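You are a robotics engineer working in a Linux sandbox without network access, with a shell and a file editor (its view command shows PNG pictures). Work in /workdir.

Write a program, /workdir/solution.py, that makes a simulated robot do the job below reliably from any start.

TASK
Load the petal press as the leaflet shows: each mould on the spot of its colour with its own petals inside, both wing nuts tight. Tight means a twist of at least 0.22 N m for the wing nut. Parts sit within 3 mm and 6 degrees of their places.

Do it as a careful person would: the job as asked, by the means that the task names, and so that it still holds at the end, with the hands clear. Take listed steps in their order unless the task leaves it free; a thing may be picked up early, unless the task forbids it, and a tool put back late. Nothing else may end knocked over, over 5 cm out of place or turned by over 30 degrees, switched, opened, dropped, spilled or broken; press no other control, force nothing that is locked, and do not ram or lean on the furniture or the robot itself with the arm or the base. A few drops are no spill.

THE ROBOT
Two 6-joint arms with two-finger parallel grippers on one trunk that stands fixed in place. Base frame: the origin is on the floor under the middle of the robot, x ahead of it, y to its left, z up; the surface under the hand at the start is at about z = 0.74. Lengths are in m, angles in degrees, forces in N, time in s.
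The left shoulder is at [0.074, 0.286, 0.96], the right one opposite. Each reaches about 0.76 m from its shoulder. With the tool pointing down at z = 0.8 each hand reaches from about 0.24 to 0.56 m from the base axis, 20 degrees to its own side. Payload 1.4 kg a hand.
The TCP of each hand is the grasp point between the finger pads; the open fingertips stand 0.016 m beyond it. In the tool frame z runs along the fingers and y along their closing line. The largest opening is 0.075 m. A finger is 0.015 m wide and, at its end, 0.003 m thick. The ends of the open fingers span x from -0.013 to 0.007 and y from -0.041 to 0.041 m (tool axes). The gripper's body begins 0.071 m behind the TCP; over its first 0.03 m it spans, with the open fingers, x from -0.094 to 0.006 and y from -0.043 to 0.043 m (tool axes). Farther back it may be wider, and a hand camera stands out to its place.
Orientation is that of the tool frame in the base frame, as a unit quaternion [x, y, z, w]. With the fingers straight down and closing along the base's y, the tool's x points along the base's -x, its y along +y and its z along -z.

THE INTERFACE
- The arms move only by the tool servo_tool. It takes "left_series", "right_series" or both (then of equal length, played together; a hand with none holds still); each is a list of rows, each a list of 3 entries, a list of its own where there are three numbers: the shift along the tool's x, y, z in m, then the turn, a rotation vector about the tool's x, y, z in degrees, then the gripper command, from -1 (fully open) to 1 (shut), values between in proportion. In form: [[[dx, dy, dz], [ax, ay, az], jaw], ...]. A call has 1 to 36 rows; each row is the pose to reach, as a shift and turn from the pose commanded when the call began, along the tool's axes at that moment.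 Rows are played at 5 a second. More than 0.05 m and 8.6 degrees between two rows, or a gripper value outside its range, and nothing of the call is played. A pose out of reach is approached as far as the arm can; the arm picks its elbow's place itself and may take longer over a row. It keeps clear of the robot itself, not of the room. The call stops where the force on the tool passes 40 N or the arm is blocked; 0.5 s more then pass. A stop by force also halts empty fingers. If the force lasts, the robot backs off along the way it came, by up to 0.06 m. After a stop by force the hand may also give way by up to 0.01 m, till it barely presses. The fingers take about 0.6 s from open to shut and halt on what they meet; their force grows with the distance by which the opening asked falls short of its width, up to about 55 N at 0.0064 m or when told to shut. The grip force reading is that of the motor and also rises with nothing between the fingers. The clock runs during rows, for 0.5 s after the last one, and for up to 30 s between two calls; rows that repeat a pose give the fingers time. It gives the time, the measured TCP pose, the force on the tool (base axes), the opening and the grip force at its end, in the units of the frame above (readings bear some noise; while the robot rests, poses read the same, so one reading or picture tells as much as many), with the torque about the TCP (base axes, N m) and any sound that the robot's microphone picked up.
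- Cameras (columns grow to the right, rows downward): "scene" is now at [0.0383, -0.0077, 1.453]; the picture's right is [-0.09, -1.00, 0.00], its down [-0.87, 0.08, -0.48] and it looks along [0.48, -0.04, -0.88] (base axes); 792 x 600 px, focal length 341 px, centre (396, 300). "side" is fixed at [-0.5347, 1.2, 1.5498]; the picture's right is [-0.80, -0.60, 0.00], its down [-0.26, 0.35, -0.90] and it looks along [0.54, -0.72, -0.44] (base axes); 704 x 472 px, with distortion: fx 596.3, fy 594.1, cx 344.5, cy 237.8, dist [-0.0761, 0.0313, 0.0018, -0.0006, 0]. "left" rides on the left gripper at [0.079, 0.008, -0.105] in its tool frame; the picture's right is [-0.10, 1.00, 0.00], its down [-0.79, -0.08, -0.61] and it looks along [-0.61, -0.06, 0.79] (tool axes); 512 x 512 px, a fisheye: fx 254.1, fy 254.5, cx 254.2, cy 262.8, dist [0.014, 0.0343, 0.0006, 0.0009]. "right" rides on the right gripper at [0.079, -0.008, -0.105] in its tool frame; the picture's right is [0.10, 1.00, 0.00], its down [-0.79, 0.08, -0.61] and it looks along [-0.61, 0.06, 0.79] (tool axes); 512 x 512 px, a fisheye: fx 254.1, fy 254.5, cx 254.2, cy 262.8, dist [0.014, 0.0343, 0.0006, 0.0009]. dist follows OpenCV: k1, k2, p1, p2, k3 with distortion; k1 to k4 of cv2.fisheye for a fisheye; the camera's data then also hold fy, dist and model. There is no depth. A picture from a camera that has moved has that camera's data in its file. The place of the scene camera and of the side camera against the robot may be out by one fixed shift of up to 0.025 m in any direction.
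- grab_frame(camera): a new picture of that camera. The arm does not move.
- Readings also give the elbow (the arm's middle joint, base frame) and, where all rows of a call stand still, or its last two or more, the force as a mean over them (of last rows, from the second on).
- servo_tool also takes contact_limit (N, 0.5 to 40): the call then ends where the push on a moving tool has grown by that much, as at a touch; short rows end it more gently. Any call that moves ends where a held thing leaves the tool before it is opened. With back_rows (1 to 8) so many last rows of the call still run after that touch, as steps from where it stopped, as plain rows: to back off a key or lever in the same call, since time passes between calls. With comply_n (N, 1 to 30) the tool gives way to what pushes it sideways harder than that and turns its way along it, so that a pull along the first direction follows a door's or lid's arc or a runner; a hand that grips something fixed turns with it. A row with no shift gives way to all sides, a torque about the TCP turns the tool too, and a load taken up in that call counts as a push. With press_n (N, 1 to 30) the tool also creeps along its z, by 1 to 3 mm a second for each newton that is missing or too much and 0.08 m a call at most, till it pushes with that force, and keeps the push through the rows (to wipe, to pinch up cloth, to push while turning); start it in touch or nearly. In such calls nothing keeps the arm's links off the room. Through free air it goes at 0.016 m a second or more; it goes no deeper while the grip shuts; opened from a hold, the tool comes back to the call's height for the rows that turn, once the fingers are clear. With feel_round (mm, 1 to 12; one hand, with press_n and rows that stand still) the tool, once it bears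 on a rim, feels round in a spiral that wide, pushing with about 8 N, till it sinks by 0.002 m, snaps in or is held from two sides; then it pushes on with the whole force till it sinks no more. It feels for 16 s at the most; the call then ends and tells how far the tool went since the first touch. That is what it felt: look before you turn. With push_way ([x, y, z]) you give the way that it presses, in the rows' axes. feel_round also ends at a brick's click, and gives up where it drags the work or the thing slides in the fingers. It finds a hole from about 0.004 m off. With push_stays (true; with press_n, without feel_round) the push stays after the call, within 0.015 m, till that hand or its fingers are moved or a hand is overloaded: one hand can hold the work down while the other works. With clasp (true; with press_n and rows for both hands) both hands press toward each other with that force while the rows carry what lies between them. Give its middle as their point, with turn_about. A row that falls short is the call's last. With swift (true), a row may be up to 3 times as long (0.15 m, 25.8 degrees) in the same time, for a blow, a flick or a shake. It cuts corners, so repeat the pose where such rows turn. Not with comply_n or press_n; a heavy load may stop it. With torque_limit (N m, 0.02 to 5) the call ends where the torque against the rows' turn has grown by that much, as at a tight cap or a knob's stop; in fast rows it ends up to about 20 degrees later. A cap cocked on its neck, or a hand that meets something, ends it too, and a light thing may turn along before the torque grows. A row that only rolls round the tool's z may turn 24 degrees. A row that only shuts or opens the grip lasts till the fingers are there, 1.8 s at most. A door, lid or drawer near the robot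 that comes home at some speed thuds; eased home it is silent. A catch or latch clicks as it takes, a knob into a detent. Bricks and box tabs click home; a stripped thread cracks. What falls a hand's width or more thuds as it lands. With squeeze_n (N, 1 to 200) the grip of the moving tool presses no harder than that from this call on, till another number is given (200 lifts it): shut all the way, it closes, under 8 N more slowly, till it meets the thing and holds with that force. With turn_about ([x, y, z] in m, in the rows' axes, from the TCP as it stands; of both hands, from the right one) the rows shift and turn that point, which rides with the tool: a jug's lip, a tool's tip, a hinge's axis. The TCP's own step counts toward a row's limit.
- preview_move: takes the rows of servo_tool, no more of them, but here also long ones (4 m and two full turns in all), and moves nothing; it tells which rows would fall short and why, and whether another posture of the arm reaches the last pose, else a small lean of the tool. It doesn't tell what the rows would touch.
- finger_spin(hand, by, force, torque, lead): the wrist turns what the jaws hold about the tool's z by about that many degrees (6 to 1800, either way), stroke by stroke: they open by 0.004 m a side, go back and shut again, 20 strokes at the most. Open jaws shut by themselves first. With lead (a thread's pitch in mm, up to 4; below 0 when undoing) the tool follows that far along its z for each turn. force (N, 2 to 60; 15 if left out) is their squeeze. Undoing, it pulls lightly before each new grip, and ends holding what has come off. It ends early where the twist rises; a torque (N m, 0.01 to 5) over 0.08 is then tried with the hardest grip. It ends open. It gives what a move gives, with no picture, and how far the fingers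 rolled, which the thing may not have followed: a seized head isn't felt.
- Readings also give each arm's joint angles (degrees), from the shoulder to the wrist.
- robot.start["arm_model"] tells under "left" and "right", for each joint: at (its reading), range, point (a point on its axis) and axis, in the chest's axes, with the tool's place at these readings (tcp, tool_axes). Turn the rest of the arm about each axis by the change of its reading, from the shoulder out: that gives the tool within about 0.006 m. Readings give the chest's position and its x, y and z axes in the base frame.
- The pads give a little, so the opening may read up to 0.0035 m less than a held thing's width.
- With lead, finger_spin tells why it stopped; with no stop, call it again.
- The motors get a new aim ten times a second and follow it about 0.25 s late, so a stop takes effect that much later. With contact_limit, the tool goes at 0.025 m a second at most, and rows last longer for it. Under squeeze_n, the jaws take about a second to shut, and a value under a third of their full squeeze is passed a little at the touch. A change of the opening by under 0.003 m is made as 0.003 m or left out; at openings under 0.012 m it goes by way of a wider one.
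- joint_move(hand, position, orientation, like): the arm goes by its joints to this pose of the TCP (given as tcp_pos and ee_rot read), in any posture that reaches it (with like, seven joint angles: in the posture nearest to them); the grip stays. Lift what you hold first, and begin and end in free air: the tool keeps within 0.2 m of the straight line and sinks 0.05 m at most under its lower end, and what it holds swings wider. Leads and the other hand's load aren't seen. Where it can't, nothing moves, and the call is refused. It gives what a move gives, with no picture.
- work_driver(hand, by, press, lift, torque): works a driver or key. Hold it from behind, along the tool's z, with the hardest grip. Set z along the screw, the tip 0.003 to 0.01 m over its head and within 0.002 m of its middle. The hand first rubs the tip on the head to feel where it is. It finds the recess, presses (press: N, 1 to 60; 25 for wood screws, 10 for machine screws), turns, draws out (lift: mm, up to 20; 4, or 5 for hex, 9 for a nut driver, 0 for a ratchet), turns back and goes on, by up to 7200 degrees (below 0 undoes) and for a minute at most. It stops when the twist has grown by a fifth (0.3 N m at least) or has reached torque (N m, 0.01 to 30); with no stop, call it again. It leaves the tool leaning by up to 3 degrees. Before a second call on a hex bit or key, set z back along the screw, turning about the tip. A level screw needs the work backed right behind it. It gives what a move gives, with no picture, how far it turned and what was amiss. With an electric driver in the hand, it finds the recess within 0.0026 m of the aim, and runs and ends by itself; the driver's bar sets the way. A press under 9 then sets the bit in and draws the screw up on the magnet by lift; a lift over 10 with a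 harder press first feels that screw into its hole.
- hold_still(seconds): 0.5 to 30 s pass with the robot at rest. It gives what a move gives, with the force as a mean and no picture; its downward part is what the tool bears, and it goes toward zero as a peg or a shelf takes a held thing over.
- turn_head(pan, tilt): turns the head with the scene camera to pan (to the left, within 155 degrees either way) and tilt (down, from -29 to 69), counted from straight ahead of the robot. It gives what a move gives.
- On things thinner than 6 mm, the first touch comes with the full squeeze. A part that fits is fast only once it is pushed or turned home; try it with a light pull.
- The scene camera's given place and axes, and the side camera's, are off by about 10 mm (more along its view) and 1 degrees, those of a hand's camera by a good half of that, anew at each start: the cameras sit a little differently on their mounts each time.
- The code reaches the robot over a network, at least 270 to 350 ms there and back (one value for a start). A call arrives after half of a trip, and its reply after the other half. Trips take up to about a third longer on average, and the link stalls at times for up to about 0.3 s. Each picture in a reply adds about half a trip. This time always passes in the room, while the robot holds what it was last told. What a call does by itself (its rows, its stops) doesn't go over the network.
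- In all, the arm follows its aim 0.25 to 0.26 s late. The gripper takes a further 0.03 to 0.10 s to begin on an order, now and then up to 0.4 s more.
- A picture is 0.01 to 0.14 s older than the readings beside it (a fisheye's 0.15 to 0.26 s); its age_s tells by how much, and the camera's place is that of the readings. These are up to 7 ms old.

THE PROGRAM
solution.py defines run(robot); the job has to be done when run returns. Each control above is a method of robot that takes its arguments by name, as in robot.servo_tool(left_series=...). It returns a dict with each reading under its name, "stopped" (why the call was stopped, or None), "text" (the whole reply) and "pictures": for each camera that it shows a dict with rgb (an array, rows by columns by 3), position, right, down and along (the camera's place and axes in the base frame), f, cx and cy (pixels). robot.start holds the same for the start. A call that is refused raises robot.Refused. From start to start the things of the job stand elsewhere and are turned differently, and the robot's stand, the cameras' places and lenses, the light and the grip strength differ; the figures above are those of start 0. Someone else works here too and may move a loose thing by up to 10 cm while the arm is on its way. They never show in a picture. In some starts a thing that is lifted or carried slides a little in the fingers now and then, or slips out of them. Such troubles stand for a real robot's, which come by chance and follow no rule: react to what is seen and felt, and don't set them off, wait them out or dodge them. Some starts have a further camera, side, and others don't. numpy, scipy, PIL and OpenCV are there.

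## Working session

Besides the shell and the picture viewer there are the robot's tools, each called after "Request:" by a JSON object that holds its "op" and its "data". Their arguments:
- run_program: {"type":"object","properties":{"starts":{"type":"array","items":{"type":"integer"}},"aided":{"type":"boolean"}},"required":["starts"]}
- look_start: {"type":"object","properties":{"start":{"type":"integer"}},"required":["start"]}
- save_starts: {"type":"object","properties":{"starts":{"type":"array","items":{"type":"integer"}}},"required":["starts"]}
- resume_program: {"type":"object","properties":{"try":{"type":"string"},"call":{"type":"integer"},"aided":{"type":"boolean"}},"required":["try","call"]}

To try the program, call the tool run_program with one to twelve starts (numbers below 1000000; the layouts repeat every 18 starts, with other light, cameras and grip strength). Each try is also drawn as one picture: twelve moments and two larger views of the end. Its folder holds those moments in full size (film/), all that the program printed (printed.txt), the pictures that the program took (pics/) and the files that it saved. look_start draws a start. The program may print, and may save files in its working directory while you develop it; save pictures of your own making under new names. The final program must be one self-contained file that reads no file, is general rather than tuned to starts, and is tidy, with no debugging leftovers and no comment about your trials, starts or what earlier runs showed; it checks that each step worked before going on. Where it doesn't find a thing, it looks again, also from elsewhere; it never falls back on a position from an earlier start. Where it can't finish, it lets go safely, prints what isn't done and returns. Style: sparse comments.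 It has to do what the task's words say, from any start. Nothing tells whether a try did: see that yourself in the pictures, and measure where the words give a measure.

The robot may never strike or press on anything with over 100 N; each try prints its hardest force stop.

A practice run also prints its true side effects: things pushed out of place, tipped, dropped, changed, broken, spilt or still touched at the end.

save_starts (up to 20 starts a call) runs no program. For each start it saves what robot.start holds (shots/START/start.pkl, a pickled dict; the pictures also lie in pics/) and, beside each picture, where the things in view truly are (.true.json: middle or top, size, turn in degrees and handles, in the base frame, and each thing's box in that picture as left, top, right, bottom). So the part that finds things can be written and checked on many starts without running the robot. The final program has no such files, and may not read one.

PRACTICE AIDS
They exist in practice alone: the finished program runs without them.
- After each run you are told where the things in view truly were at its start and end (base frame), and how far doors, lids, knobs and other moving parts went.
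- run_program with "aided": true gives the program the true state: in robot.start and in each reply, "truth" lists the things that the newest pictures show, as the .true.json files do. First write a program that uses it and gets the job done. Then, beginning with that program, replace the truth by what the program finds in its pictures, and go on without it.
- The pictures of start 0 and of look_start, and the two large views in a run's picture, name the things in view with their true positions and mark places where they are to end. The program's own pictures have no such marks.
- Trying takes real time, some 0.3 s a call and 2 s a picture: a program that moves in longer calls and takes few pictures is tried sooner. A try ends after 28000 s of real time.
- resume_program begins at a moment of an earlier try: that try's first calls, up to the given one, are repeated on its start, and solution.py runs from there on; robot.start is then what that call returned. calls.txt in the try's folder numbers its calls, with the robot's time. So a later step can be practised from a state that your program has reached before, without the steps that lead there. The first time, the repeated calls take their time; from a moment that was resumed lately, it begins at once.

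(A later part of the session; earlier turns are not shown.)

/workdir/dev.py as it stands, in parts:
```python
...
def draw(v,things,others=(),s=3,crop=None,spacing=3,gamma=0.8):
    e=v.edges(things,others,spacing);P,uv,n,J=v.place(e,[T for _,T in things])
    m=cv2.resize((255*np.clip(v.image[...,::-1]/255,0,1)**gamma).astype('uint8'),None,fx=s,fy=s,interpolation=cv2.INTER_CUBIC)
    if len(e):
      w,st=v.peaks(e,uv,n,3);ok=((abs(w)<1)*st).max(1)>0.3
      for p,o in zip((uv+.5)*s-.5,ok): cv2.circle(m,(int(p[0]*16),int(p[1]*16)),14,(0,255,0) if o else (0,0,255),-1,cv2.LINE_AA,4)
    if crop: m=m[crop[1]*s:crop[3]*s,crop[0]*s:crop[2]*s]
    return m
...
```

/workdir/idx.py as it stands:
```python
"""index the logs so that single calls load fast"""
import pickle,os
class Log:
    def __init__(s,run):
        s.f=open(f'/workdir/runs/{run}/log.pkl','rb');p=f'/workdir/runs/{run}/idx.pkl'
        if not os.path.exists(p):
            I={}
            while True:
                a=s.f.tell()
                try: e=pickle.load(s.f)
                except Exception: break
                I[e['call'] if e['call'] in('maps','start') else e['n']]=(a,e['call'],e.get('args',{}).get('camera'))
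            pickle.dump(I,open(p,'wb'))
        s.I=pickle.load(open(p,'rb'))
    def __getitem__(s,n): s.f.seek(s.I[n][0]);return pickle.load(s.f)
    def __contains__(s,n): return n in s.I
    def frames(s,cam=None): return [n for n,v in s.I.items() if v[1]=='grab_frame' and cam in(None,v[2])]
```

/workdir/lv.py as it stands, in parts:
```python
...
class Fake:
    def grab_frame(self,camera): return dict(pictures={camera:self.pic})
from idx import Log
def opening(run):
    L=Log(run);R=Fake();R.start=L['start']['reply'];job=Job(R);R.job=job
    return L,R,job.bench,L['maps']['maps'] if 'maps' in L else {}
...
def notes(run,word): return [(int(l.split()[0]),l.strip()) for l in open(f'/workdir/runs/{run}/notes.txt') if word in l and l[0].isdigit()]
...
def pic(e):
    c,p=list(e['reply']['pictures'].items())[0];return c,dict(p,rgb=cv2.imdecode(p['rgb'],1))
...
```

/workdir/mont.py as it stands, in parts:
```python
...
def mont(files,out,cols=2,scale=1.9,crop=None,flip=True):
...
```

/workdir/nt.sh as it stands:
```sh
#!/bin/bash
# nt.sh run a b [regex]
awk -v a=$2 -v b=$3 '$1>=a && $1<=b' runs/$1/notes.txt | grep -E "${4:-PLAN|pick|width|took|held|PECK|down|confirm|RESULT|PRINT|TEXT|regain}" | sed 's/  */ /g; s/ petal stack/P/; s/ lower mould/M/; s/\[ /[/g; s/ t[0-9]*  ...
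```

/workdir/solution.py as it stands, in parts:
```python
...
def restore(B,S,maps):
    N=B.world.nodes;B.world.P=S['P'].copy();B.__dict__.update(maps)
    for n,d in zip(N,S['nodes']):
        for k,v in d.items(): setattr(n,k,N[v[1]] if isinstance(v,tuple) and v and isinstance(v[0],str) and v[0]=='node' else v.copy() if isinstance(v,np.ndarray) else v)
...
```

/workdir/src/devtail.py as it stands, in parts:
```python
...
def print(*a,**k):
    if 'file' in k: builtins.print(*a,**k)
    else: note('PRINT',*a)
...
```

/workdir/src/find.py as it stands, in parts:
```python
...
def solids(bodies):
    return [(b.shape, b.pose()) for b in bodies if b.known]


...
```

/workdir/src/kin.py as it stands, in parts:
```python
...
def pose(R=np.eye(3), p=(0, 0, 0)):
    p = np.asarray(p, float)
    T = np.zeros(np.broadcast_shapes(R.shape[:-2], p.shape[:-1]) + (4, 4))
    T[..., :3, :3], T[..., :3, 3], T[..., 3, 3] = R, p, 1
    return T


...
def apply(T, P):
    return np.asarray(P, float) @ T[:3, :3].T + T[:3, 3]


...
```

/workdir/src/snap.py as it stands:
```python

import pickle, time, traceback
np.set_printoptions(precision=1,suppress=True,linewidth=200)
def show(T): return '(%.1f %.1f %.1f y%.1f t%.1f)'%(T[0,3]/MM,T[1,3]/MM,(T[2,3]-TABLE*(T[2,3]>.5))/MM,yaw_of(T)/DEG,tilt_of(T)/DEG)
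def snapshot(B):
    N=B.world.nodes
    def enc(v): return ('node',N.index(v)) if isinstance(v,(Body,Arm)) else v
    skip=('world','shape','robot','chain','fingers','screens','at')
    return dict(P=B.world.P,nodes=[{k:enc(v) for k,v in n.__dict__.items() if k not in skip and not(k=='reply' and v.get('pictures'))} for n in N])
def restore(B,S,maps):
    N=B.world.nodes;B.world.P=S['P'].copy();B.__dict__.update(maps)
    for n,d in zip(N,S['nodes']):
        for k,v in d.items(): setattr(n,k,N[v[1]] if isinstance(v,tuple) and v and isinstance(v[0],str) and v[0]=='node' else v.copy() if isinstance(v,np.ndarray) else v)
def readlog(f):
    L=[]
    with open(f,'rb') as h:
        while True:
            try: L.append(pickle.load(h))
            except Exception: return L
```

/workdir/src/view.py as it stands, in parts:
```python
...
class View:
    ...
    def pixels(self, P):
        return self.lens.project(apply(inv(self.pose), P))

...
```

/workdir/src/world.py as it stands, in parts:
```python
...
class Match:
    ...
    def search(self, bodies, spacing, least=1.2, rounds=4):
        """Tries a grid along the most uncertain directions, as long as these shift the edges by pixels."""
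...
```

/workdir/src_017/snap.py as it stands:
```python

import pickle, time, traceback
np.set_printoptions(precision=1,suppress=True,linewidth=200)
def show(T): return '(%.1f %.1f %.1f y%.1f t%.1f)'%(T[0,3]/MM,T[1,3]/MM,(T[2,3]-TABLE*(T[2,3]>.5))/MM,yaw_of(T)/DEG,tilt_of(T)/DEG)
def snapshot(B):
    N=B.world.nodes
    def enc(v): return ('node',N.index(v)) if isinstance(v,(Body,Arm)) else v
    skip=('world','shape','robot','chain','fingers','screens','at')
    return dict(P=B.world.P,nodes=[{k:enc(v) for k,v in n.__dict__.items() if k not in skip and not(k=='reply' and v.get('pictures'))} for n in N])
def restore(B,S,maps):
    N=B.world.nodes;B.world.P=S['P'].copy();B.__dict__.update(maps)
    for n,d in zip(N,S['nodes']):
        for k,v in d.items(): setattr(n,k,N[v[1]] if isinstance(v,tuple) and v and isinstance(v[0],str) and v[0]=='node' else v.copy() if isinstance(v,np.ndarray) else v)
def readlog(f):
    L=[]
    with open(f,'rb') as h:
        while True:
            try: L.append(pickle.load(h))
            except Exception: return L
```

Request:
{"op": "run_program", "data": {"starts": [0,1,2,3,4,5,6,7,8,9,10,11], "aided": true}}

```text
start 0: the program ran to its end; ended at 866 s after 317 calls; force stops 1, the hardest at 40 N; side effects: none; picture: runs/018_start0/film.png
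truly, at the start (base frame, m): petal press base middle [0.415, -0.099, 0.782], turned -89.0 degrees; white lower mould middle [0.468, 0.199, 0.753], turned -45.0 degrees; cosmos petal stack middle [0.421, -0.358, 0.759], turned -82.0 degrees; white mould lid middle [0.557, 0.192, 0.747], turned -143.0 degrees; blue lower mould middle [0.431, 0.101, 0.753], turned 27.0 degrees; rose petal stack middle [0.438, -0.46, 0.759], turned -82.0 degrees; blue mould lid middle [0.388, 0.358, 0.747], turned -47.0 degrees; teal lower mould middle [0.494, 0.293, 0.753], turned 92.0 degrees; poppy petal stack middle [0.415, -0.306, 0.759], turned -82.0 degrees; teal mould lid middle [0.373, 0.212, 0.747], turned -62.0 degrees; yellow lower mould middle [0.338, 0.122, 0.753], turned -98.0 degrees; lily petal stack middle [0.429, -0.409, 0.759], turned -82.0 degrees; yellow mould lid middle [0.313, 0.347, 0.747], turned -3.0 degrees; clamp bar middle [0.333, -0.123, 0.747], turned -90.0 degrees; stop sleeve middle [0.279, -0.285, 0.757], turned 20.0 degrees; thick washer middle [0.326, -0.309, 0.743], turned -65.0 degrees
truly, at the end (base frame, m): petal press base middle [0.415, -0.099, 0.782], turned -89.0 degrees; white lower mould middle [0.481, 0.179, 0.753], turned -120.0 degrees; cosmos petal stack middle [0.421, -0.358, 0.759], turned -82.0 degrees; white mould lid middle [0.557, 0.191, 0.747], turned -143.0 degrees; blue lower mould middle [0.431, 0.101, 0.753], turned 27.0 degrees; rose petal stack middle [0.438, -0.46, 0.759], turned -82.0 degrees; blue mould lid middle [0.388, 0.358, 0.747], turned -47.0 degrees; teal lower mould middle [0.494, 0.293, 0.753], turned 92.0 degrees; poppy petal stack middle [0.415, -0.306, 0.759], turned -82.0 degrees; teal mould lid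 middle [0.373, 0.212, 0.747], turned -62.0 degrees; yellow lower mould middle [0.338, 0.122, 0.753], turned -98.0 degrees; lily petal stack middle [0.429, -0.409, 0.759], turned -82.0 degrees; yellow mould lid middle [0.313, 0.347, 0.747], turned -3.0 degrees; clamp bar middle [0.333, -0.123, 0.747], turned -90.0 degrees; stop sleeve middle [0.279, -0.285, 0.757], turned 20.0 degrees; thick washer middle [0.326, -0.309, 0.743], turned -65.0 degrees
sleeve 1 0 True 127; sleeve 1 1 True 420; sleeve 1 2 True 452; nut 1 0 True 494; nut 1 1 True 528; nut 1 2 True 562; white lower mould 0 True 614; white lower mould 1 True 752; white lower mould 2 True 850; real 1420 cpu 171 calls 317

start 1: the program ran to its end; ended at 576 s after 202 calls; force stops 0; side effects: none; picture: runs/018_start1/film.png
truly, at the start (base frame, m): petal press base middle [0.41, -0.017, 0.782], turned 84.0 degrees; white lower mould middle [0.518, 0.297, 0.753], turned 25.0 degrees; cosmos petal stack middle [0.445, -0.267, 0.759], turned -87.0 degrees; white mould lid middle [0.318, 0.2, 0.747], turned 143.0 degrees; blue lower mould middle [0.319, 0.323, 0.753], turned 49.0 degrees; rose petal stack middle [0.452, -0.37, 0.759], turned -87.0 degrees; blue mould lid middle [0.428, 0.434, 0.747], turned 60.0 degrees; teal lower mould middle [0.441, 0.345, 0.753], turned 100.0 degrees; poppy petal stack middle [0.443, -0.215, 0.759], turned -87.0 degrees; teal mould lid middle [0.592, 0.425, 0.747], turned -62.0 degrees; yellow lower mould middle [0.429, 0.234, 0.753], turned -29.0 degrees; lily petal stack middle [0.448, -0.319, 0.759], turned -87.0 degrees; yellow mould lid middle [0.342, 0.447, 0.747], turned 24.0 degrees; clamp bar middle [0.307, -0.037, 0.747], turned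 94.0 degrees; stop sleeve middle [0.495, 0.063, 0.757], turned 66.0 degrees; thick washer middle [0.325, -0.295, 0.743], turned -148.0 degrees
truly, at the end (base frame, m): petal press base middle [0.409, -0.016, 0.782], turned 84.0 degrees; white lower mould middle [0.518, 0.297, 0.753], turned 25.0 degrees; cosmos petal stack middle [0.444, -0.267, 0.759], turned -87.0 degrees; white mould lid middle [0.318, 0.2, 0.747], turned 143.0 degrees; blue lower mould middle [0.319, 0.323, 0.753], turned 49.0 degrees; rose petal stack middle [0.41, -0.145, 0.773], turned -70.0 degrees; blue mould lid middle [0.428, 0.434, 0.747], turned 60.0 degrees; teal lower mould middle [0.441, 0.345, 0.753], turned 100.0 degrees; poppy petal stack middle [0.443, -0.215, 0.759], turned -87.0 degrees; teal mould lid middle [0.592, 0.425, 0.747], turned -62.0 degrees; yellow lower mould middle [0.429, 0.234, 0.753], turned -29.0 degrees; lily petal stack middle [0.447, -0.318, 0.759], turned -85.0 degrees; yellow mould lid middle [0.342, 0.447, 0.747], turned 24.0 degrees; clamp bar middle [0.307, -0.037, 0.747], turned 94.0 degrees; stop sleeve middle [0.495, 0.063, 0.757], turned 66.0 degrees; thick washer middle [0.325, -0.295, 0.743], turned -148.0 degrees
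nut 1 0 True 128; nut 1 1 True 169; nut 1 2 True 212; red petal stack 0 True 262; red petal stack 1 False 332; sleeve 1 0 True 366; sleeve 1 1 True 506; sleeve 1 2 True 561; real 862 cpu 83 calls 202

start 2: the program ran to its end; ended at 563 s after 207 calls; force stops 0; side effects: none; picture: runs/018_start2/film.png
truly, at the start (base frame, m): petal press base middle [0.561, -0.074, 0.782], turned -92.0 degrees; white lower mould middle [0.524, 0.377, 0.753], turned 151.0 degrees; cosmos petal stack middle [0.525, -0.351, 0.759], turned -75.0 degrees; white mould lid middle [0.418, 0.161, 0.747], turned -28.0 degrees; blue lower mould middle [0.565, 0.127, 0.753], turned -100.0 degrees; rose petal stack middle [0.554, -0.451, 0.759], turned -75.0 degrees; blue mould lid middle [0.408, 0.389, 0.747], turned -107.0 degrees; teal lower mould middle [0.667, 0.235, 0.753], turned 55.0 degrees; poppy petal stack middle [0.513, -0.301, 0.759], turned -75.0 degrees; teal mould lid middle [0.655, 0.367, 0.747], turned -28.0 degrees; yellow lower mould middle [0.565, 0.235, 0.753], turned -144.0 degrees; lily petal stack middle [0.539, -0.402, 0.759], turned -75.0 degrees; yellow mould lid middle [0.467, 0.243, 0.747], turned -69.0 degrees; clamp bar middle [0.465, -0.031, 0.747], turned -98.0 degrees; stop sleeve middle [0.389, -0.098, 0.757], turned 127.0 degrees; thick washer middle [0.481, -0.219, 0.743], turned -59.0 degrees
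truly, at the end (base frame, m): petal press base middle [0.559, -0.074, 0.782], turned -93.0 degrees; white lower mould middle [0.524, 0.377, 0.753], turned 151.0 degrees; cosmos petal stack middle [0.525, -0.351, 0.759], turned -75.0 degrees; white mould lid middle [0.418, 0.161, 0.747], turned -28.0 degrees; blue lower mould middle [0.565, 0.127, 0.753], turned -100.0 degrees; rose petal stack middle [0.554, -0.451, 0.759], turned -75.0 degrees; blue mould lid middle [0.408, 0.389, 0.747], turned -107.0 degrees; teal lower mould middle [0.704, 0.3, 0.753], turned 82.0 degrees; poppy petal stack middle [0.565, -0.209, 0.759], turned -96.0 degrees; teal mould lid middle [0.527, 0.298, 0.747], turned -60.0 degrees; yellow lower mould middle [0.565, 0.235, 0.753], turned -144.0 degrees; lily petal stack middle [0.539, -0.402, 0.759], turned -75.0 degrees; yellow mould lid middle [0.467, 0.243, 0.747], turned -69.0 degrees; clamp bar middle [0.465, -0.031, 0.747], turned -98.0 degrees; stop sleeve middle [0.389, -0.098, 0.757], turned 127.0 degrees; thick washer middle [0.481, -0.219, 0.743], turned -59.0 degrees
teal lid 0 True 105; teal lid 1 True 151; teal lid 2 True 254; sleeve 1 0 True 304; sleeve 1 1 True 356; sleeve 1 2 True 505; orange petal stack 0 True 546; tion.py", line 1197, in jaws
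    self.play([self.q - self.bias] * 2 + [(self.q - self.bias, opening)] * 3, **options)
    ~~~~~~~~~^^^^^^^^^^^^^^^^^^^^^^^^^^^^^^^^^^^^^^^^^^^^^^^^^^^^^^^^^^^^^^^^^^^^^^^^^^^
  File "solution.py", line 1167, in play
    self.arrive(reply, steps[k + len(rows) - 1][0])
    ~~~~~~~~~~~^^^^^^^^^^^^^^^^^^^^^^^^^^^^^^^^^^^^
  File "solution.py", line 1145, in arrive
    raise Trouble("the %s arm %s" % (self.name, reply["stopped"]))
<run_path>.Trouble: the right arm stopped in row 1 (right hand): the held thing left the tool; the commanded pose is now the measured one

real 936 cpu 105 calls 207

start 3: the program ran to its end; ended at 1292 s after 428 calls; force stops 0; side effects: none; picture: runs/018_start3/film.png
truly, at the start (base frame, m): petal press base middle [0.4, -0.15, 0.782], turned -90.0 degrees; white lower mould middle [0.487, 0.3, 0.753], turned 155.0 degrees; cosmos petal stack middle [0.303, -0.422, 0.759], turned -74.0 degrees; white mould lid middle [0.29, -0.231, 0.747], turned -20.0 degrees; blue lower mould middle [0.4, 0.035, 0.753], turned -94.0 degrees; rose petal stack middle [0.333, -0.522, 0.759], turned -74.0 degrees; blue mould lid middle [0.34, 0.298, 0.747], turned -76.0 degrees; teal lower mould middle [0.44, 0.214, 0.753], turned 158.0 degrees; poppy petal stack middle [0.291, -0.372, 0.759], turned -74.0 degrees; teal mould lid middle [0.495, 0.114, 0.747], turned -153.0 degrees; yellow lower mould middle [0.387, 0.136, 0.753], turned -88.0 degrees; lily petal stack middle [0.318, -0.472, 0.759], turned -74.0 degrees; yellow mould lid middle [0.308, 0.088, 0.747], turned -140.0 degrees; clamp bar middle [0.234, 0.021, 0.747], turned -90.0 degrees; stop sleeve middle [0.315, -0.154, 0.757], turned -32.0 degrees; thick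 washer middle [0.218, -0.474, 0.743], turned 43.0 degrees
truly, at the end (base frame, m): petal press base middle [0.4, -0.15, 0.782], turned -90.0 degrees; white lower mould middle [0.487, 0.3, 0.753], turned 155.0 degrees; cosmos petal stack middle [0.3, -0.422, 0.759], turned -73.0 degrees; white mould lid middle [0.295, -0.232, 0.747], turned -20.0 degrees; blue lower mould middle [0.401, 0.035, 0.753], turned -95.0 degrees; rose petal stack middle [0.33, -0.521, 0.759], turned -73.0 degrees; blue mould lid middle [0.34, 0.298, 0.747], turned -76.0 degrees; teal lower mould middle [0.44, 0.214, 0.753], turned 158.0 degrees; poppy petal stack middle [0.272, -0.34, 0.749], turned -73.0 degrees; teal mould lid middle [0.495, 0.114, 0.747], turned -153.0 degrees; yellow lower mould middle [0.376, 0.125, 0.753], turned 61.0 degrees; lily petal stack middle [0.24, -0.173, 0.743], turned 0.0 degrees; yellow mould lid middle [0.308, 0.088, 0.747], turned -140.0 degrees; clamp bar middle [0.236, 0.02, 0.747], turned -89.0 degrees; stop sleeve middle [0.315, -0.154, 0.757], turned -32.0 degrees; thick washer middle [0.218, -0.474, 0.743], turned 43.0 degrees
purple petal stack 0 True 105; purple petal stack 1 True 279; purple petal stack 2 True 510; yellow lower mould 0 True 570; yellow lower mould 1 True 706; yellow lower mould 2 True 817; nut 1 0 True 885; nut 1 1 True 1144; nut 1 2 False 1291; real 1942 cpu 239 calls 428

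start 4: the program ran to its end; ended at 655 s after 230 calls; force stops 0; side effects: none; picture: runs/018_start4/film.png
truly, at the start (base frame, m): petal press base middle [0.408, -0.109, 0.782], turned -89.0 degrees; white lower mould middle [0.491, 0.115, 0.753], turned -69.0 degrees; cosmos petal stack middle [0.34, -0.365, 0.759], turned -83.0 degrees; white mould lid middle [0.268, 0.258, 0.747], turned 170.0 degrees; blue lower mould middle [0.408, 0.106, 0.753], turned -97.0 degrees; rose petal stack middle [0.355, -0.468, 0.759], turned -83.0 degrees; blue mould lid middle [0.235, 0.359, 0.747], turned -22.0 degrees; teal lower mould middle [0.523, 0.258, 0.753], turned -117.0 degrees; poppy petal stack middle [0.335, -0.313, 0.759], turned -83.0 degrees; teal mould lid middle [0.292, 0.155, 0.747], turned 125.0 degrees; yellow lower mould middle [0.317, 0.353, 0.753], turned -44.0 degrees; lily petal stack middle [0.348, -0.416, 0.759], turned -83.0 degrees; yellow mould lid middle [0.416, 0.198, 0.747], turned 6.0 degrees; clamp bar middle [0.262, -0.126, 0.747], turned -92.0 degrees; stop sleeve middle [0.248, -0.502, 0.757], turned -48.0 degrees; thick washer middle [0.318, -0.178, 0.743], turned 46.0 degrees
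truly, at the end (base frame, m): petal press base middle [0.408, -0.109, 0.782], turned -89.0 degrees; white lower mould middle [0.491, 0.115, 0.753], turned -69.0 degrees; cosmos petal stack middle [0.34, -0.365, 0.759], turned -82.0 degrees; white mould lid middle [0.335, 0.242, 0.747], turned 60.0 degrees; blue lower mould middle [0.408, 0.106, 0.753], turned -97.0 degrees; rose petal stack middle [0.355, -0.468, 0.759], turned -82.0 degrees; blue mould lid middle [0.235, 0.359, 0.747], turned -22.0 degrees; teal lower mould middle [0.523, 0.258, 0.753], turned -117.0 degrees; poppy petal stack middle [0.335, -0.313, 0.759], turned -82.0 degrees; teal mould lid middle [0.292, 0.155, 0.747], turned 125.0 degrees; yellow lower mould middle [0.317, 0.353, 0.753], turned -44.0 degrees; lily petal stack middle [0.318, -0.422, 0.752], turned -87.0 degrees; yellow mould lid middle [0.416, 0.198, 0.747], turned 6.0 degrees; clamp bar middle [0.262, -0.126, 0.747], turned -92.0 degrees; stop sleeve middle [0.319, -0.397, 0.765], turned 42.0 degrees; thick washer middle [0.318, -0.178, 0.743], turned 46.0 degrees
sleeve 1 0 True 104; sleeve 1 1 True 140; sleeve 1 2 True 186; washer 1 0 True 239; washer 1 1 True 281; washer 1 2 True 399; white lid 0 True 451; white lid 1 True 540; white lid 2 True 640; real 1038 cpu 127 calls 230

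start 5: the program ran to its end; ended at 945 s after 320 calls; force stops 1, the hardest at 40 N; side effects: none; picture: runs/018_start5/film.png
truly, at the start (base frame, m): petal press base middle [0.522, -0.111, 0.782], turned -89.0 degrees; white lower mould middle [0.593, 0.345, 0.753], turned -50.0 degrees; cosmos petal stack middle [0.544, -0.394, 0.759], turned -95.0 degrees; white mould lid middle [0.42, 0.062, 0.747], turned -78.0 degrees; blue lower mould middle [0.573, 0.193, 0.753], turned -179.0 degrees; rose petal stack middle [0.537, -0.498, 0.759], turned -95.0 degrees; blue mould lid middle [0.392, 0.239, 0.747], turned -67.0 degrees; teal lower mould middle [0.48, 0.28, 0.753], turned -115.0 degrees; poppy petal stack middle [0.55, -0.342, 0.759], turned -95.0 degrees; teal mould lid middle [0.417, 0.153, 0.747], turned 37.0 degrees; yellow lower mould middle [0.664, 0.195, 0.753], turned 137.0 degrees; lily petal stack middle [0.541, -0.446, 0.759], turned -95.0 degrees; yellow mould lid middle [0.554, 0.096, 0.747], turned 86.0 degrees; clamp bar middle [0.431, -0.145, 0.747], turned -89.0 degrees; stop sleeve middle [0.379, -0.097, 0.757], turned -51.0 degrees; thick washer middle [0.394, -0.332, 0.743], turned -6.0 degrees
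truly, at the end (base frame, m): petal press base middle [0.522, -0.111, 0.782], turned -89.0 degrees; white lower mould middle [0.593, 0.345, 0.753], turned -50.0 degrees; cosmos petal stack middle [0.547, -0.394, 0.759], turned -96.0 degrees; white mould lid middle [0.42, 0.062, 0.747], turned -78.0 degrees; blue lower mould middle [0.573, 0.193, 0.753], turned -179.0 degrees; rose petal stack middle [0.488, -0.479, 0.743], turned -178.0 degrees; blue mould lid middle [0.392, 0.239, 0.747], turned -67.0 degrees; teal lower mould middle [0.48, 0.28, 0.753], turned -115.0 degrees; poppy petal stack middle [0.554, -0.343, 0.759], turned -96.0 degrees; teal mould lid middle [0.417, 0.153, 0.747], turned 37.0 degrees; yellow lower mould middle [0.664, 0.195, 0.753], turned 137.0 degrees; lily petal stack middle [0.542, -0.446, 0.759], turned -96.0 degrees; yellow mould lid middle [0.554, 0.096, 0.747], turned 86.0 degrees; clamp bar middle [0.41, -0.141, 0.747], turned -90.0 degrees; stop sleeve middle [0.126, -0.132, 0.054], turned -59.0 degrees; thick washer middle [0.394, -0.332, 0.743], turned -6.0 degrees
clamp bar 0 True 113; clamp bar 1 True 173; clamp bar 2 True 282; nut 1 0 True 330; nut 1 1 True 602; nut 1 2 True 644; red petal stack 0 True 692; red petal stack 1 True 822; red petal stack 2 True 930; real 1553 cpu 182 calls 320

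start 6: the program ran to its end; ended at 507 s after 203 calls; force stops 0; side effects: none; picture: runs/018_start6/film.png
truly, at the start (base frame, m): petal press base middle [0.5, -0.15, 0.782], turned -90.0 degrees; white lower mould middle [0.627, 0.232, 0.753], turned -93.0 degrees; cosmos petal stack middle [0.487, -0.392, 0.759], turned -97.0 degrees; white mould lid middle [0.37, 0.013, 0.747], turned 158.0 degrees; blue lower mould middle [0.473, 0.054, 0.753], turned 2.0 degrees; rose petal stack middle [0.476, -0.496, 0.759], turned -97.0 degrees; blue mould lid middle [0.529, 0.15, 0.747], turned -10.0 degrees; teal lower mould middle [0.51, 0.281, 0.753], turned 146.0 degrees; poppy petal stack middle [0.494, -0.341, 0.759], turned -97.0 degrees; teal mould lid middle [0.381, 0.094, 0.747], turned -88.0 degrees; yellow lower mould middle [0.344, 0.299, 0.753], turned -95.0 degrees; lily petal stack middle [0.481, -0.444, 0.759], turned -97.0 degrees; yellow mould lid middle [0.378, 0.194, 0.747], turned 179.0 degrees; clamp bar middle [0.368, -0.194, 0.747], turned -88.0 degrees; stop sleeve middle [0.533, -0.601, 0.757], turned 97.0 degrees; thick washer middle [0.37, -0.599, 0.743], turned -162.0 degrees
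truly, at the end (base frame, m): petal press base middle [0.5, -0.15, 0.782], turned -90.0 degrees; white lower mould middle [0.627, 0.232, 0.753], turned -93.0 degrees; cosmos petal stack middle [0.487, -0.392, 0.759], turned -97.0 degrees; white mould lid middle [0.37, 0.013, 0.747], turned 158.0 degrees; blue lower mould middle [0.473, 0.054, 0.753], turned 2.0 degrees; rose petal stack middle [0.476, -0.496, 0.759], turned -97.0 degrees; blue mould lid middle [0.529, 0.15, 0.747], turned -10.0 degrees; teal lower mould middle [0.516, 0.159, 0.767], turned 130.0 degrees; poppy petal stack middle [0.494, -0.341, 0.759], turned -97.0 degrees; teal mould lid middle [0.381, 0.094, 0.747], turned -88.0 degrees; yellow lower mould middle [0.344, 0.299, 0.753], turned -95.0 degrees; lily petal stack middle [0.481, -0.444, 0.759], turned -97.0 degrees; yellow mould lid middle [0.378, 0.194, 0.747], turned 179.0 degrees; clamp bar middle [0.368, -0.194, 0.747], turned -88.0 degrees; stop sleeve middle [0.533, -0.601, 0.757], turned 97.0 degrees; thick washer middle [0.37, -0.599, 0.743], turned -162.0 degrees
sleeve 1 0 True 111; sleeve 1 1 True 158; sleeve 1 2 True 229; nut 1 0 True 273; nut 1 1 True 310; nut 1 2 True 339; teal lower mould 0 True 408; teal lower mould 1 True 448; teal lower mould 2 True 492; real 732 cpu 46 calls 203

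start 7: the program ran to its end; ended at 1187 s after 363 calls; force stops 0; side effects: pp sleeve on the floor; picture: runs/018_start7/film.png
truly, at the start (base frame, m): petal press base middle [0.508, -0.094, 0.782], turned -88.0 degrees; white lower mould middle [0.69, 0.231, 0.753], turned -164.0 degrees; cosmos petal stack middle [0.537, -0.353, 0.759], turned -86.0 degrees; white mould lid middle [0.603, 0.352, 0.747], turned 159.0 degrees; blue lower mould middle [0.566, 0.115, 0.753], turned -132.0 degrees; rose petal stack middle [0.547, -0.456, 0.759], turned -86.0 degrees; blue mould lid middle [0.497, 0.338, 0.747], turned 49.0 degrees; teal lower mould middle [0.395, 0.324, 0.753], turned -176.0 degrees; poppy petal stack middle [0.535, -0.301, 0.759], turned -86.0 degrees; teal mould lid middle [0.415, 0.121, 0.747], turned -49.0 degrees; yellow lower mould middle [0.696, 0.129, 0.753], turned -174.0 degrees; lily petal stack middle [0.542, -0.404, 0.759], turned -86.0 degrees; yellow mould lid middle [0.481, 0.254, 0.747], turned 147.0 degrees; clamp bar middle [0.408, -0.113, 0.747], turned 94.0 degrees; stop sleeve middle [0.39, -0.405, 0.757], turned 0.0 degrees; thick washer middle [0.466, -0.49, 0.743], turned -72.0 degrees
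truly, at the end (base frame, m): petal press base middle [0.504, -0.094, 0.782], turned -90.0 degrees; white lower mould middle [0.69, 0.231, 0.753], turned -164.0 degrees; cosmos petal stack middle [0.542, -0.352, 0.759], turned -88.0 degrees; white mould lid middle [0.603, 0.352, 0.747], turned 159.0 degrees; blue lower mould middle [0.566, 0.115, 0.753], turned -132.0 degrees; rose petal stack middle [0.548, -0.456, 0.759], turned -89.0 degrees; blue mould lid middle [0.497, 0.338, 0.747], turned 49.0 degrees; teal lower mould middle [0.395, 0.324, 0.753], turned -176.0 degrees; poppy petal stack middle [0.542, -0.3, 0.759], turned -88.0 degrees; teal mould lid middle [0.415, 0.121, 0.747], turned -49.0 degrees; yellow lower mould middle [0.696, 0.129, 0.753], turned -174.0 degrees; lily petal stack middle [0.507, -0.23, 0.759], turned -75.0 degrees; yellow mould lid middle [0.481, 0.254, 0.747], turned 147.0 degrees; clamp bar middle [0.408, -0.113, 0.747], turned 94.0 degrees; stop sleeve middle [0.39, -0.405, 0.757], turned 0.0 degrees; thick washer middle [0.466, -0.49, 0.743], turned -72.0 degrees
nut 1 0 True 116; nut 1 1 True 156; nut 1 2 True 207; purple petal stack 0 True 256; purple petal stack 1 True 368; purple petal stack 2 True 433; sleeve 1 0 True 504; sleeve 1 1 True 535; sleeve 1 2 False 1186; real 1556 cpu 126 calls 363

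start 8: the program ran to its end; ended at 1285 s after 326 calls; force stops 1, the hardest at 40 N; side effects: none; picture: runs/018_start8/film.png
truly, at the start (base frame, m): petal press base middle [0.414, -0.002, 0.782], turned -89.0 degrees; white lower mould middle [0.306, 0.244, 0.753], turned 177.0 degrees; cosmos petal stack middle [0.396, -0.289, 0.759], turned -91.0 degrees; white mould lid middle [0.312, 0.138, 0.747], turned 98.0 degrees; blue lower mould middle [0.387, 0.227, 0.753], turned 149.0 degrees; rose petal stack middle [0.396, -0.393, 0.759], turned -91.0 degrees; blue mould lid middle [0.24, 0.404, 0.747], turned 92.0 degrees; teal lower mould middle [0.535, 0.334, 0.753], turned -46.0 degrees; poppy petal stack middle [0.398, -0.237, 0.759], turned -91.0 degrees; teal mould lid middle [0.234, 0.177, 0.747], turned 34.0 degrees; yellow lower mould middle [0.497, 0.232, 0.753], turned 48.0 degrees; lily petal stack middle [0.396, -0.341, 0.759], turned -91.0 degrees; yellow mould lid middle [0.403, 0.365, 0.747], turned 153.0 degrees; clamp bar middle [0.274, -0.059, 0.747], turned -91.0 degrees; stop sleeve middle [0.55, -0.4, 0.757], turned 26.0 degrees; thick washer middle [0.319, -0.267, 0.743], turned -4.0 degrees
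truly, at the end (base frame, m): petal press base middle [0.414, -0.002, 0.782], turned -89.0 degrees; white lower mould middle [0.306, 0.244, 0.753], turned 177.0 degrees; cosmos petal stack middle [0.34, -0.299, 0.743], turned 149.0 degrees; white mould lid middle [0.344, 0.144, 0.755], turned 12.0 degrees; blue lower mould middle [0.381, 0.231, 0.753], turned 151.0 degrees; rose petal stack middle [0.396, -0.393, 0.759], turned -91.0 degrees; blue mould lid middle [0.24, 0.404, 0.747], turned 92.0 degrees; teal lower mould middle [0.535, 0.334, 0.753], turned -46.0 degrees; poppy petal stack middle [0.399, -0.237, 0.759], turned -91.0 degrees; teal mould lid middle [0.234, 0.177, 0.747], turned 34.0 degrees; yellow lower mould middle [0.497, 0.232, 0.753], turned 48.0 degrees; lily petal stack middle [0.424, -0.342, 0.753], turned -87.0 degrees; yellow mould lid middle [0.403, 0.365, 0.747], turned 153.0 degrees; clamp bar middle [0.272, -0.058, 0.747], turned -90.0 degrees; stop sleeve middle [0.55, -0.4, 0.757], turned 26.0 degrees; thick washer middle [0.319, -0.267, 0.743], turned -4.0 degrees
white lid 0 True 89; white lid 1 True 460; white lid 2 False 883; sleeve 1 0 True 917; sleeve 1 1 True 952; sleeve 1 2 True 1062; pink petal stack 0 True 1102; pink petal stack 1 False 1285; real 2013 cpu 419 calls 326

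start 9: the program ran to its end; ended at 634 s after 228 calls; force stops 0; side effects: none; picture: runs/018_start9/film.png
truly, at the start (base frame, m): petal press base middle [0.404, 0.013, 0.782], turned -89.0 degrees; white lower mould middle [0.388, 0.298, 0.753], turned 87.0 degrees; cosmos petal stack middle [0.405, -0.274, 0.759], turned -90.0 degrees; white mould lid middle [0.29, 0.187, 0.747], turned 117.0 degrees; blue lower mould middle [0.398, 0.224, 0.753], turned 116.0 degrees; rose petal stack middle [0.407, -0.378, 0.759], turned -90.0 degrees; blue mould lid middle [0.296, 0.444, 0.747], turned 143.0 degrees; teal lower mould middle [0.41, 0.455, 0.753], turned -33.0 degrees; poppy petal stack middle [0.407, -0.222, 0.759], turned -90.0 degrees; teal mould lid middle [0.291, 0.267, 0.747], turned -80.0 degrees; yellow lower mould middle [0.472, 0.361, 0.753], turned 162.0 degrees; lily petal stack middle [0.406, -0.326, 0.759], turned -90.0 degrees; yellow mould lid middle [0.266, 0.346, 0.747], turned -94.0 degrees; clamp bar middle [0.271, -0.019, 0.747], turned -93.0 degrees; stop sleeve middle [0.347, -0.314, 0.757], turned -96.0 degrees; thick washer middle [0.291, -0.308, 0.743], turned -59.0 degrees
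truly, at the end (base frame, m): petal press base middle [0.404, 0.013, 0.782], turned -89.0 degrees; white lower mould middle [0.387, 0.299, 0.753], turned 88.0 degrees; cosmos petal stack middle [0.404, -0.274, 0.759], turned -89.0 degrees; white mould lid middle [0.29, 0.187, 0.747], turned 117.0 degrees; blue lower mould middle [0.423, 0.254, 0.753], turned 126.0 degrees; rose petal stack middle [0.474, -0.32, 0.743], turned -65.0 degrees; blue mould lid middle [0.296, 0.444, 0.747], turned 143.0 degrees; teal lower mould middle [0.41, 0.455, 0.753], turned -33.0 degrees; poppy petal stack middle [0.406, -0.222, 0.759], turned -90.0 degrees; teal mould lid middle [0.291, 0.267, 0.747], turned -80.0 degrees; yellow lower mould middle [0.472, 0.361, 0.753], turned 162.0 degrees; lily petal stack middle [0.405, -0.326, 0.759], turned -90.0 degrees; yellow mould lid middle [0.266, 0.346, 0.747], turned -94.0 degrees; clamp bar middle [0.271, -0.019, 0.747], turned -93.0 degrees; stop sleeve middle [0.347, -0.314, 0.757], turned -96.0 degrees; thick washer middle [0.291, -0.308, 0.743], turned -59.0 degrees
red petal stack 0 True 105; red petal stack 1 True 200; red petal stack 2 True 298; blue lower mould 0 True 350; blue lower mould 1 True 441; blue lower mould 2 True 506; nut 1 0 True 555; nut 1 1 True 589; nut 1 2 True 618; real 902 cpu 74 calls 228

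start 10: the program ran to its end; ended at 892 s after 296 calls; force stops 0; side effects: none; picture: runs/018_start10/film.png
truly, at the start (base frame, m): petal press base middle [0.474, -0.161, 0.782], turned -87.0 degrees; white lower mould middle [0.503, 0.151, 0.753], turned -89.0 degrees; cosmos petal stack middle [0.493, -0.41, 0.759], turned -93.0 degrees; white mould lid middle [0.636, 0.148, 0.747], turned -154.0 degrees; blue lower mould middle [0.477, 0.052, 0.753], turned -103.0 degrees; rose petal stack middle [0.49, -0.514, 0.759], turned -93.0 degrees; blue mould lid middle [0.619, 0.255, 0.747], turned -154.0 degrees; teal lower mould middle [0.443, 0.3, 0.753], turned 29.0 degrees; poppy petal stack middle [0.497, -0.358, 0.759], turned -93.0 degrees; teal mould lid middle [0.369, 0.103, 0.747], turned -68.0 degrees; yellow lower mould middle [0.415, 0.183, 0.753], turned 3.0 degrees; lily petal stack middle [0.491, -0.462, 0.759], turned -93.0 degrees; yellow mould lid middle [0.335, 0.202, 0.747], turned 90.0 degrees; clamp bar middle [0.348, -0.144, 0.747], turned -95.0 degrees; stop sleeve middle [0.388, -0.511, 0.757], turned 95.0 degrees; thick washer middle [0.409, -0.555, 0.743], turned -166.0 degrees
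truly, at the end (base frame, m): petal press base middle [0.474, -0.161, 0.782], turned -87.0 degrees; white lower mould middle [0.503, 0.151, 0.753], turned -89.0 degrees; cosmos petal stack middle [0.493, -0.409, 0.759], turned -92.0 degrees; white mould lid middle [0.636, 0.148, 0.747], turned -154.0 degrees; blue lower mould middle [0.477, 0.052, 0.753], turned -103.0 degrees; rose petal stack middle [0.491, -0.513, 0.759], turned -92.0 degrees; blue mould lid middle [0.619, 0.255, 0.747], turned -154.0 degrees; teal lower mould middle [0.443, 0.3, 0.753], turned 29.0 degrees; poppy petal stack middle [0.497, -0.359, 0.759], turned -99.0 degrees; teal mould lid middle [0.409, 0.111, 0.747], turned 150.0 degrees; yellow lower mould middle [0.416, 0.185, 0.753], turned 3.0 degrees; lily petal stack middle [0.492, -0.461, 0.759], turned -92.0 degrees; yellow mould lid middle [0.331, 0.203, 0.747], turned 88.0 degrees; clamp bar middle [0.348, -0.148, 0.747], turned -96.0 degrees; stop sleeve middle [0.388, -0.511, 0.757], turned 95.0 degrees; thick washer middle [0.51, -0.319, 0.743], turned 109.0 degrees
sleeve 1 0 True 112; sleeve 1 1 True 289; sleeve 1 2 True 331; washer 1 0 True 377; washer 1 1 True 483; washer 1 2 True 538; teal lid 0 True 599; teal lid 1 True 741; teal lid 2 True 876; real 1431 cpu 190 calls 296

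start 11: the program ran to its end; ended at 702 s after 261 calls; force stops 0; side effects: none; picture: runs/018_start11/film.png
truly, at the start (base frame, m): petal press base middle [0.405, -0.031, 0.782], turned -96.0 degrees; white lower mould middle [0.521, 0.276, 0.753], turned -149.0 degrees; cosmos petal stack middle [0.37, -0.393, 0.759], turned -77.0 degrees; white mould lid middle [0.249, 0.153, 0.747], turned 20.0 degrees; blue lower mould middle [0.551, 0.177, 0.753], turned -3.0 degrees; rose petal stack middle [0.395, -0.494, 0.759], turned -77.0 degrees; blue mould lid middle [0.318, 0.321, 0.747], turned 176.0 degrees; teal lower mould middle [0.397, 0.341, 0.753], turned -75.0 degrees; poppy petal stack middle [0.36, -0.342, 0.759], turned -77.0 degrees; teal mould lid middle [0.259, 0.238, 0.747], turned -24.0 degrees; yellow lower mould middle [0.408, 0.157, 0.753], turned -89.0 degrees; lily petal stack middle [0.382, -0.444, 0.759], turned -77.0 degrees; yellow mould lid middle [0.235, 0.349, 0.747], turned -35.0 degrees; clamp bar middle [0.273, -0.163, 0.747], turned -87.0 degrees; stop sleeve middle [0.535, -0.442, 0.757], turned -77.0 degrees; thick washer middle [0.279, -0.397, 0.743], turned -110.0 degrees
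truly, at the end (base frame, m): petal press base middle [0.405, -0.031, 0.782], turned -96.0 degrees; white lower mould middle [0.521, 0.276, 0.753], turned -149.0 degrees; cosmos petal stack middle [0.369, -0.392, 0.759], turned -76.0 degrees; white mould lid middle [0.249, 0.153, 0.747], turned 20.0 degrees; blue lower mould middle [0.551, 0.177, 0.753], turned -3.0 degrees; rose petal stack middle [0.395, -0.494, 0.759], turned -77.0 degrees; blue mould lid middle [0.318, 0.321, 0.747], turned 176.0 degrees; teal lower mould middle [0.397, 0.341, 0.753], turned -75.0 degrees; poppy petal stack middle [0.36, -0.342, 0.759], turned -77.0 degrees; teal mould lid middle [0.259, 0.238, 0.747], turned -24.0 degrees; yellow lower mould middle [0.408, 0.157, 0.753], turned -89.0 degrees; lily petal stack middle [0.365, -0.278, 0.743], turned -149.0 degrees; yellow mould lid middle [0.235, 0.349, 0.747], turned -35.0 degrees; clamp bar middle [0.301, -0.12, 0.747], turned -89.0 degrees; stop sleeve middle [0.535, -0.442, 0.757], turned -77.0 degrees; thick washer middle [0.279, -0.397, 0.743], turned -110.0 degrees
clamp bar 0 True 99; clamp bar 1 True 148; clamp bar 2 True 234; nut 1 0 True 281; nut 1 1 True 321; nut 1 2 True 359; purple petal stack 0 True 404; purple petal stack 1 True 550; purple petal stack 2 True 687; real 1033 cpu 96 calls 261
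```

```bash
cd /workdir; cat > an63.py <<'E'
import sys,re,glob
for f in sorted(glob.glob('/workdir/runs/%s_*/notes.txt'%sys.argv[1]),key=lambda r:int(r.split('start')[1].split('/')[0])):
    s=f.split('start')[1].split('/')[0];out=None
    for l in open(f):
        w=l.split()
        if len(w)<3 or not l[0].isdigit(): continue
        if w[2]=='DROPPED': out='%s %s@%s:'%(s,''.join(x[:3] for x in l.split('DROPPED')[1].split('(')[0].split()[:2]),w[0])
        elif out is None: continue
        elif w[2]=='PLAN': m=re.search(r'\(\S+ \S+ (\S+) y\S+ t(\S+)\) \(\S+ \S+ \S+ y\S+ t(\S+)\)',l);out+=' |%s z%d t%d>%d'%(w[0],*[round(float(x)) for x in m.groups()])
        elif w[2]=='PRINT': out+=' <%s>'%[k for k in('not as','moved','get round','grip on','slipped','left the','no way','force','reach','') if k in l][0]
        elif w[2]=='RIGHTED': out+=' R'
        elif w[2]=='HOLD': print(out,'OK' if w[-1]=='True' else 'FAIL');out=None
E
python an63.py 018
```

```text
0 sle1@40: |44 z8 t84>84 R |60 z8 t86>0 <get round> |78 z8 t88>0 <get round> |96 z7 t90>0 <force> |107 z9 t90>0 R |130 z0 t0>0 OK
0 sle1@140: |143 z0 t0>0 OK
0 nut1@175: |179 z0 t0>0 OK
0 nut1@192: |196 z0 t0>0 OK
0 whilow@229: |233 z8 t25>0 <not as> |239 z8 t21>0 R |260 z0 t0>0 OK
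0 whilow@277: |281 z11 t14>0 R |297 z0 t0>0 OK
1 nut1@40: |43 z0 t0>0 OK
1 nut1@54: |57 z0 t0>0 OK
1 sle1@127: |134 z0 t0>0 <not as> |140 z8 t92>8 R |162 z0 t0>0 OK
1 sle1@173: |177 z0 t0>0 <not as> |182 z2 t1>0 OK
2 tealid@36: |40 z0 t0>0 OK
2 tealid@51: |55 z11 t24>0 R |74 z0 t0>0 OK
2 sle1@116: |122 z0 t0>0 OK
2 sle1@136: |139 z7 t91>91 R |155 z7 t89>0 R |171 z0 t0>0 OK
3 purpet@33: |37 z21 t91>8 <not as> |49 z6 t85>0 <get round> |67 z2 t86>8 R |84 z0 t0>0 OK
3 purpet@95: |99 z5 t23>0 <get round> |117 z6 t24>0 <get round> |135 z6 t26>0 R |159 z0 t0>0 OK
3 yellow@194: |198 z8 t18>0 R |217 z0 t0>0 OK
3 yellow@234: |238 z13 t26>0 R |261 z0 t0>0 OK
3 nut1@301: |305 z8 t88>8 <grip on> |327 z12 t119>119 R |347 z10 t119>24 R |373 z0 t0>0 OK
3 nut1@383: |387 z0 t0>0 <not as> |392 z0 t0>0 <not as> |397 z2 t1>0 <not as> |403 z3 t1>0 <moved> |408 z0 t0>0 <not as> |414 z0 t0>0 <not as> |422 z0 t0>0 <not as> FAIL
4 sle1@32: |36 z0 t0>0 OK
4 sle1@46: |50 z1 t1>0 OK
4 was1@86: |89 z0 t0>0 OK
4 was1@101: |105 z5 t22>0 R |124 z0 t0>0 OK
4 whilid@157: |161 z8 t23>0 R |177 z0 t0>0 OK
4 whilid@189: |193 z10 t23>0 R |210 z0 t0>0 OK
5 clabar@35: |41 z0 t0>0 OK
5 clabar@56: |59 z11 t26>0 <force> |75 z7 t30>0 <not as> |81 z0 t0>0 OK
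5 nut1@114: |117 z5 t10>0 <not as> |128 z0 t0>0 <not as> |137 z14 t120>120 R |160 z13 t119>32 R |182 z0 t0>0 OK
5 nut1@192: |196 z0 t0>0 OK
5 redpet@229: |233 z6 t19>0 <not as> |238 z7 t22>0 R |261 z0 t0>0 OK
5 redpet@275: |279 z5 t24>0 R |301 z0 t0>0 OK
6 sle1@33: |37 z0 t0>0 OK
6 sle1@56: |60 z0 t0>0 <get round> |79 z0 t0>0 OK
6 nut1@109: |113 z0 t0>0 OK
6 nut1@126: |130 z6 t0>0 OK
6 tealow@168: |172 z0 t0>0 OK
6 tealow@183: |187 z13 t1>0 OK
7 nut1@37: |40 z0 t0>0 OK
7 nut1@56: |59 z0 t0>0 <not as> |65 z0 t0>0 OK
7 purpet@101: <no way> |110 z7 t12>0 <moved> |116 z2 t6>0 OK
7 purpet@134: |141 z15 t0>0 OK
7 sle1@178: |182 z0 t0>0 OK
7 sle1@192: <no way> <no way> <no way> <no way> <no way> <no way> <no way> FAIL
8 whilid@30: |33 z14 t178>178 R |49 z15 t180>180 R |65 z15 t179>90 <not as> |72 z11 t22>0 <not as> |80 z14 t179>90 R |96 z24 t90>8 R |117 z0 t0>0 OK
8 whilid@129: |135 z14 t180>90 <not as> |143 z14 t180>90 <not as> |151 z14 t180>90 <not as> |160 z14 t180>90 <not as> |168 z14 t180>90 <not as> |177 z14 t180>90 <not as> |185 z14 t180>90 <moved> FAIL
8 sle1@202: |206 z0 t0>0 OK
8 sle1@216: |220 z8 t79>8 R |236 z0 t0>0 OK
8 pinpet@263: |267 z0 t0>0 <moved> |272 z0 t0>0 <moved> |277 z0 t0>0 <moved> |282 z0 t0>0 <not as> |288 z12 t47>0 <force> |301 z9 t49>0 <not as> |309 z7 t18>0 R FAIL
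9 redpet@32: |36 z4 t26>0 R |52 z0 t0>0 OK
9 redpet@66: |70 z14 t47>8 R |86 z0 t0>0 OK
9 blulow@119: |123 z10 t23>0 R |139 z0 t0>0 OK
9 blulow@151: |155 z2 t12>0 <not as> |160 z0 t1>0 OK
9 nut1@191: |195 z0 t0>0 OK
9 nut1@208: |212 z0 t0>0 OK
10 sle1@33: |37 z6 t88>88 R |56 z7 t88>0 R |79 z0 t0>0 OK
10 sle1@92: |95 z0 t0>0 OK
10 was1@134: |138 z5 t20>0 R |154 z0 t0>0 OK
10 was1@169: |173 z0 t0>0 OK
10 tealid@208: |212 z12 t24>0 R |234 z0 t0>0 OK
10 tealid@253: |257 z16 t38>0 R |277 z0 t0>0 OK
11 clabar@32: |37 z0 t0>0 OK
11 clabar@49: |52 z15 t4>0 R |71 z0 t0>0 OK
11 nut1@100: |104 z0 t0>0 OK
11 nut1@117: |121 z0 t0>0 OK
11 purpet@154: |158 z7 t19>0 <get round> |176 z6 t19>0 R |197 z0 t0>0 OK
11 purpet@209: |213 z8 t25>0 <not as> |226 z7 t25>0 R |242 z0 t0>0 OK
```

```bash
cd /workdir && cat > an64.py <<'E'
"""an64.py run:name:n,n,n ... : crops round a part with the state after each picture"""
from lv import *
ims=[]
for arg in sys.argv[1:]:
    run,name,ns=arg.split(':');L,R,B,maps=opening(run.replace('_','_start'));b=[b for b in B.parts if b.name.startswith(name)][0]
    for n in map(int,ns.split(',')):
        while L[n]['call']!='grab_frame': n+=1
        c,p=pic(L[n]);v=View(p);restore(B,pickle.loads(L[n+1]['state']),maps);a=B.arms[c=='right'];v.pose=(B.head if c=='scene' else a.camera).pose()
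        u=v.pixels(apply(b.pose(),b.shape.middle)[None])[0].astype(int);h=30 if c=='scene' else 150 if b.kind=='bar' else 75 if b.kind in('lid','lower','petal') else 50;u=np.clip(u,h,np.array(v.lens.size)-h)
        m=np.ascontiguousarray(draw(v,solids(B.parts),[] if c=='scene' else [(sh,nd.pose()) for sh,nd in a.screens],300//(2*h),(u[0]-h,u[1]-h,u[0]+h,u[1]+h)))
        cv2.putText(m,'%s %d %s %.2f'%(run[4:],n,'K' if b.known else '-',b.support),(5,18),0,0.55,(0,255,255),2);ims.append(m)
mont(ims,'a.png',min(6,len(ims)),1,flip=False)
E
python an64.py "018_3:nut 1:386,390,395,400,406,411" "018_8:white lid:132,139,141,147,155,164" "018_8:pink:266,270,275,285,291,304"; ./nt.sh 018_start3 383 402 'PLAN|PRINT|seek' 120;  ./nt.sh 018_start8 132 150 'PLAN|PRINT|seek|track' 120; ./nt.sh 018_start1 78 100 'PLAN|PRINT|seek|took' 120 | head -20
```

```text
387 seek nut 1 0.78 (326.4 -411.2 0.0 y146.7 t0.0)
387 PLAN nut 1 right 8 39.06 14.4 False (326.4 -411.2 0.0 y-33.3 t0.0) (300.0 -100.0 0.0 y-30.0 t0.0)
390 PRINT nut 1 is not as it was
392 PLAN nut 1 right -10 39.06 15.2 False (326.9 -403.1 0.0 y147.5 t0.0) (380.0 -480.0 0.0 y-60.0 t0.0)
395 seek nut 1 0.7 (321.2 -411.6 0.0 y147.7 t0.0)
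395 seek fallen nut 1 0.79 (322.3 -410.6 2.6 y-33.8 t1.3)
395 PRINT nut 1 is not as it was
397 PLAN nut 1 right 22 37.5 12.7 False (322.7 -410.1 2.5 y-33.5 t1.2) (360.0 -400.0 0.0 y-90.0 t0.0)
401 PRINT nut 1 is not as it was
132 track left camera 0.85 missed: []
132 seek white lid 0.32 (341.5 143.3 0.0 y-166.5 t0.0)
132 seek fallen white lid 0.32 (341.5 143.3 0.0 y-166.5 t0.0)
135 track head camera 0.89 missed: []
135 seek white lid 0.49 (348.5 146.8 0.0 y17.3 t0.0)
135 seek fallen white lid 0.88 (347.1 145.5 13.6 y-42.0 t179.9)
135 PLAN white lid left 44 54.0 121.8 False (347.1 145.5 13.6 y-42.0 t179.9) (316.5 113.9 22.0 y60.0 t90.0)
139 track left camera 0.77 missed: [('white lid', 80, 0.39)]
139 track left camera 0.77 missed: [('white lid', 75, 0.4)]
139 seek white lid 0.27 (345.2 145.7 0.0 y-84.4 t0.0)
139 seek fallen white lid 0.27 (345.2 145.7 0.0 y-84.4 t0.0)
139 PRINT white lid is not as it was
141 track left camera 0.81 missed: []
141 seek white lid 0.31 (341.4 143.5 0.0 y-166.2 t0.0)
141 seek fallen white lid 0.31 (341.4 143.5 0.0 y-166.2 t0.0)
143 track head camera 0.9 missed: []
143 seek white lid 0.49 (346.9 145.2 0.0 y17.3 t0.0)
143 seek fallen white lid 0.88 (347.2 145.5 13.7 y-130.7 t179.9)
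143 PLAN white lid left 44 54.0 123.8 False (347.2 145.5 13.7 y-130.7 t179.9) (316.5 113.9 22.0 y60.0 t90.0)
147 track left camera 0.78 missed: [('white lid', 73, 0.41)]
147 seek white lid 0.27 (345.5 146.1 0.0 y-84.4 t0.0)
147 seek fallen white lid 0.65 (344.6 143.3 9.0 y-167.6 t22.3)
147 PRINT white lid is not as it was
149 track left camera 0.81 missed: []
149 seek white lid 0.32 (341.4 143.9 0.0 y-166.5 t0.0)
149 seek fallen white lid 0.32 (341.4 143.9 0.0 y-166.5 t0.0)
89 took redP [0.4 0.7 16.4] 1.0
91 PRINT the right arm stopped in row 28 (right hand): the held thing left the tool; the commanded pose is now the measu
95 seek redP 0.3 (417.9 -163.4 15.9 y-23.4 t0.0)
95 seek fallen redP 0.8 (407.8 -149.0 32.8 y-159.5 t89.6)
95 PLAN redP right 44 35.0 11.4 False (407.8 -149.0 32.8 y-159.5 t89.6) (280.0 -360.0 0.0 y90.0 t0.0)
```

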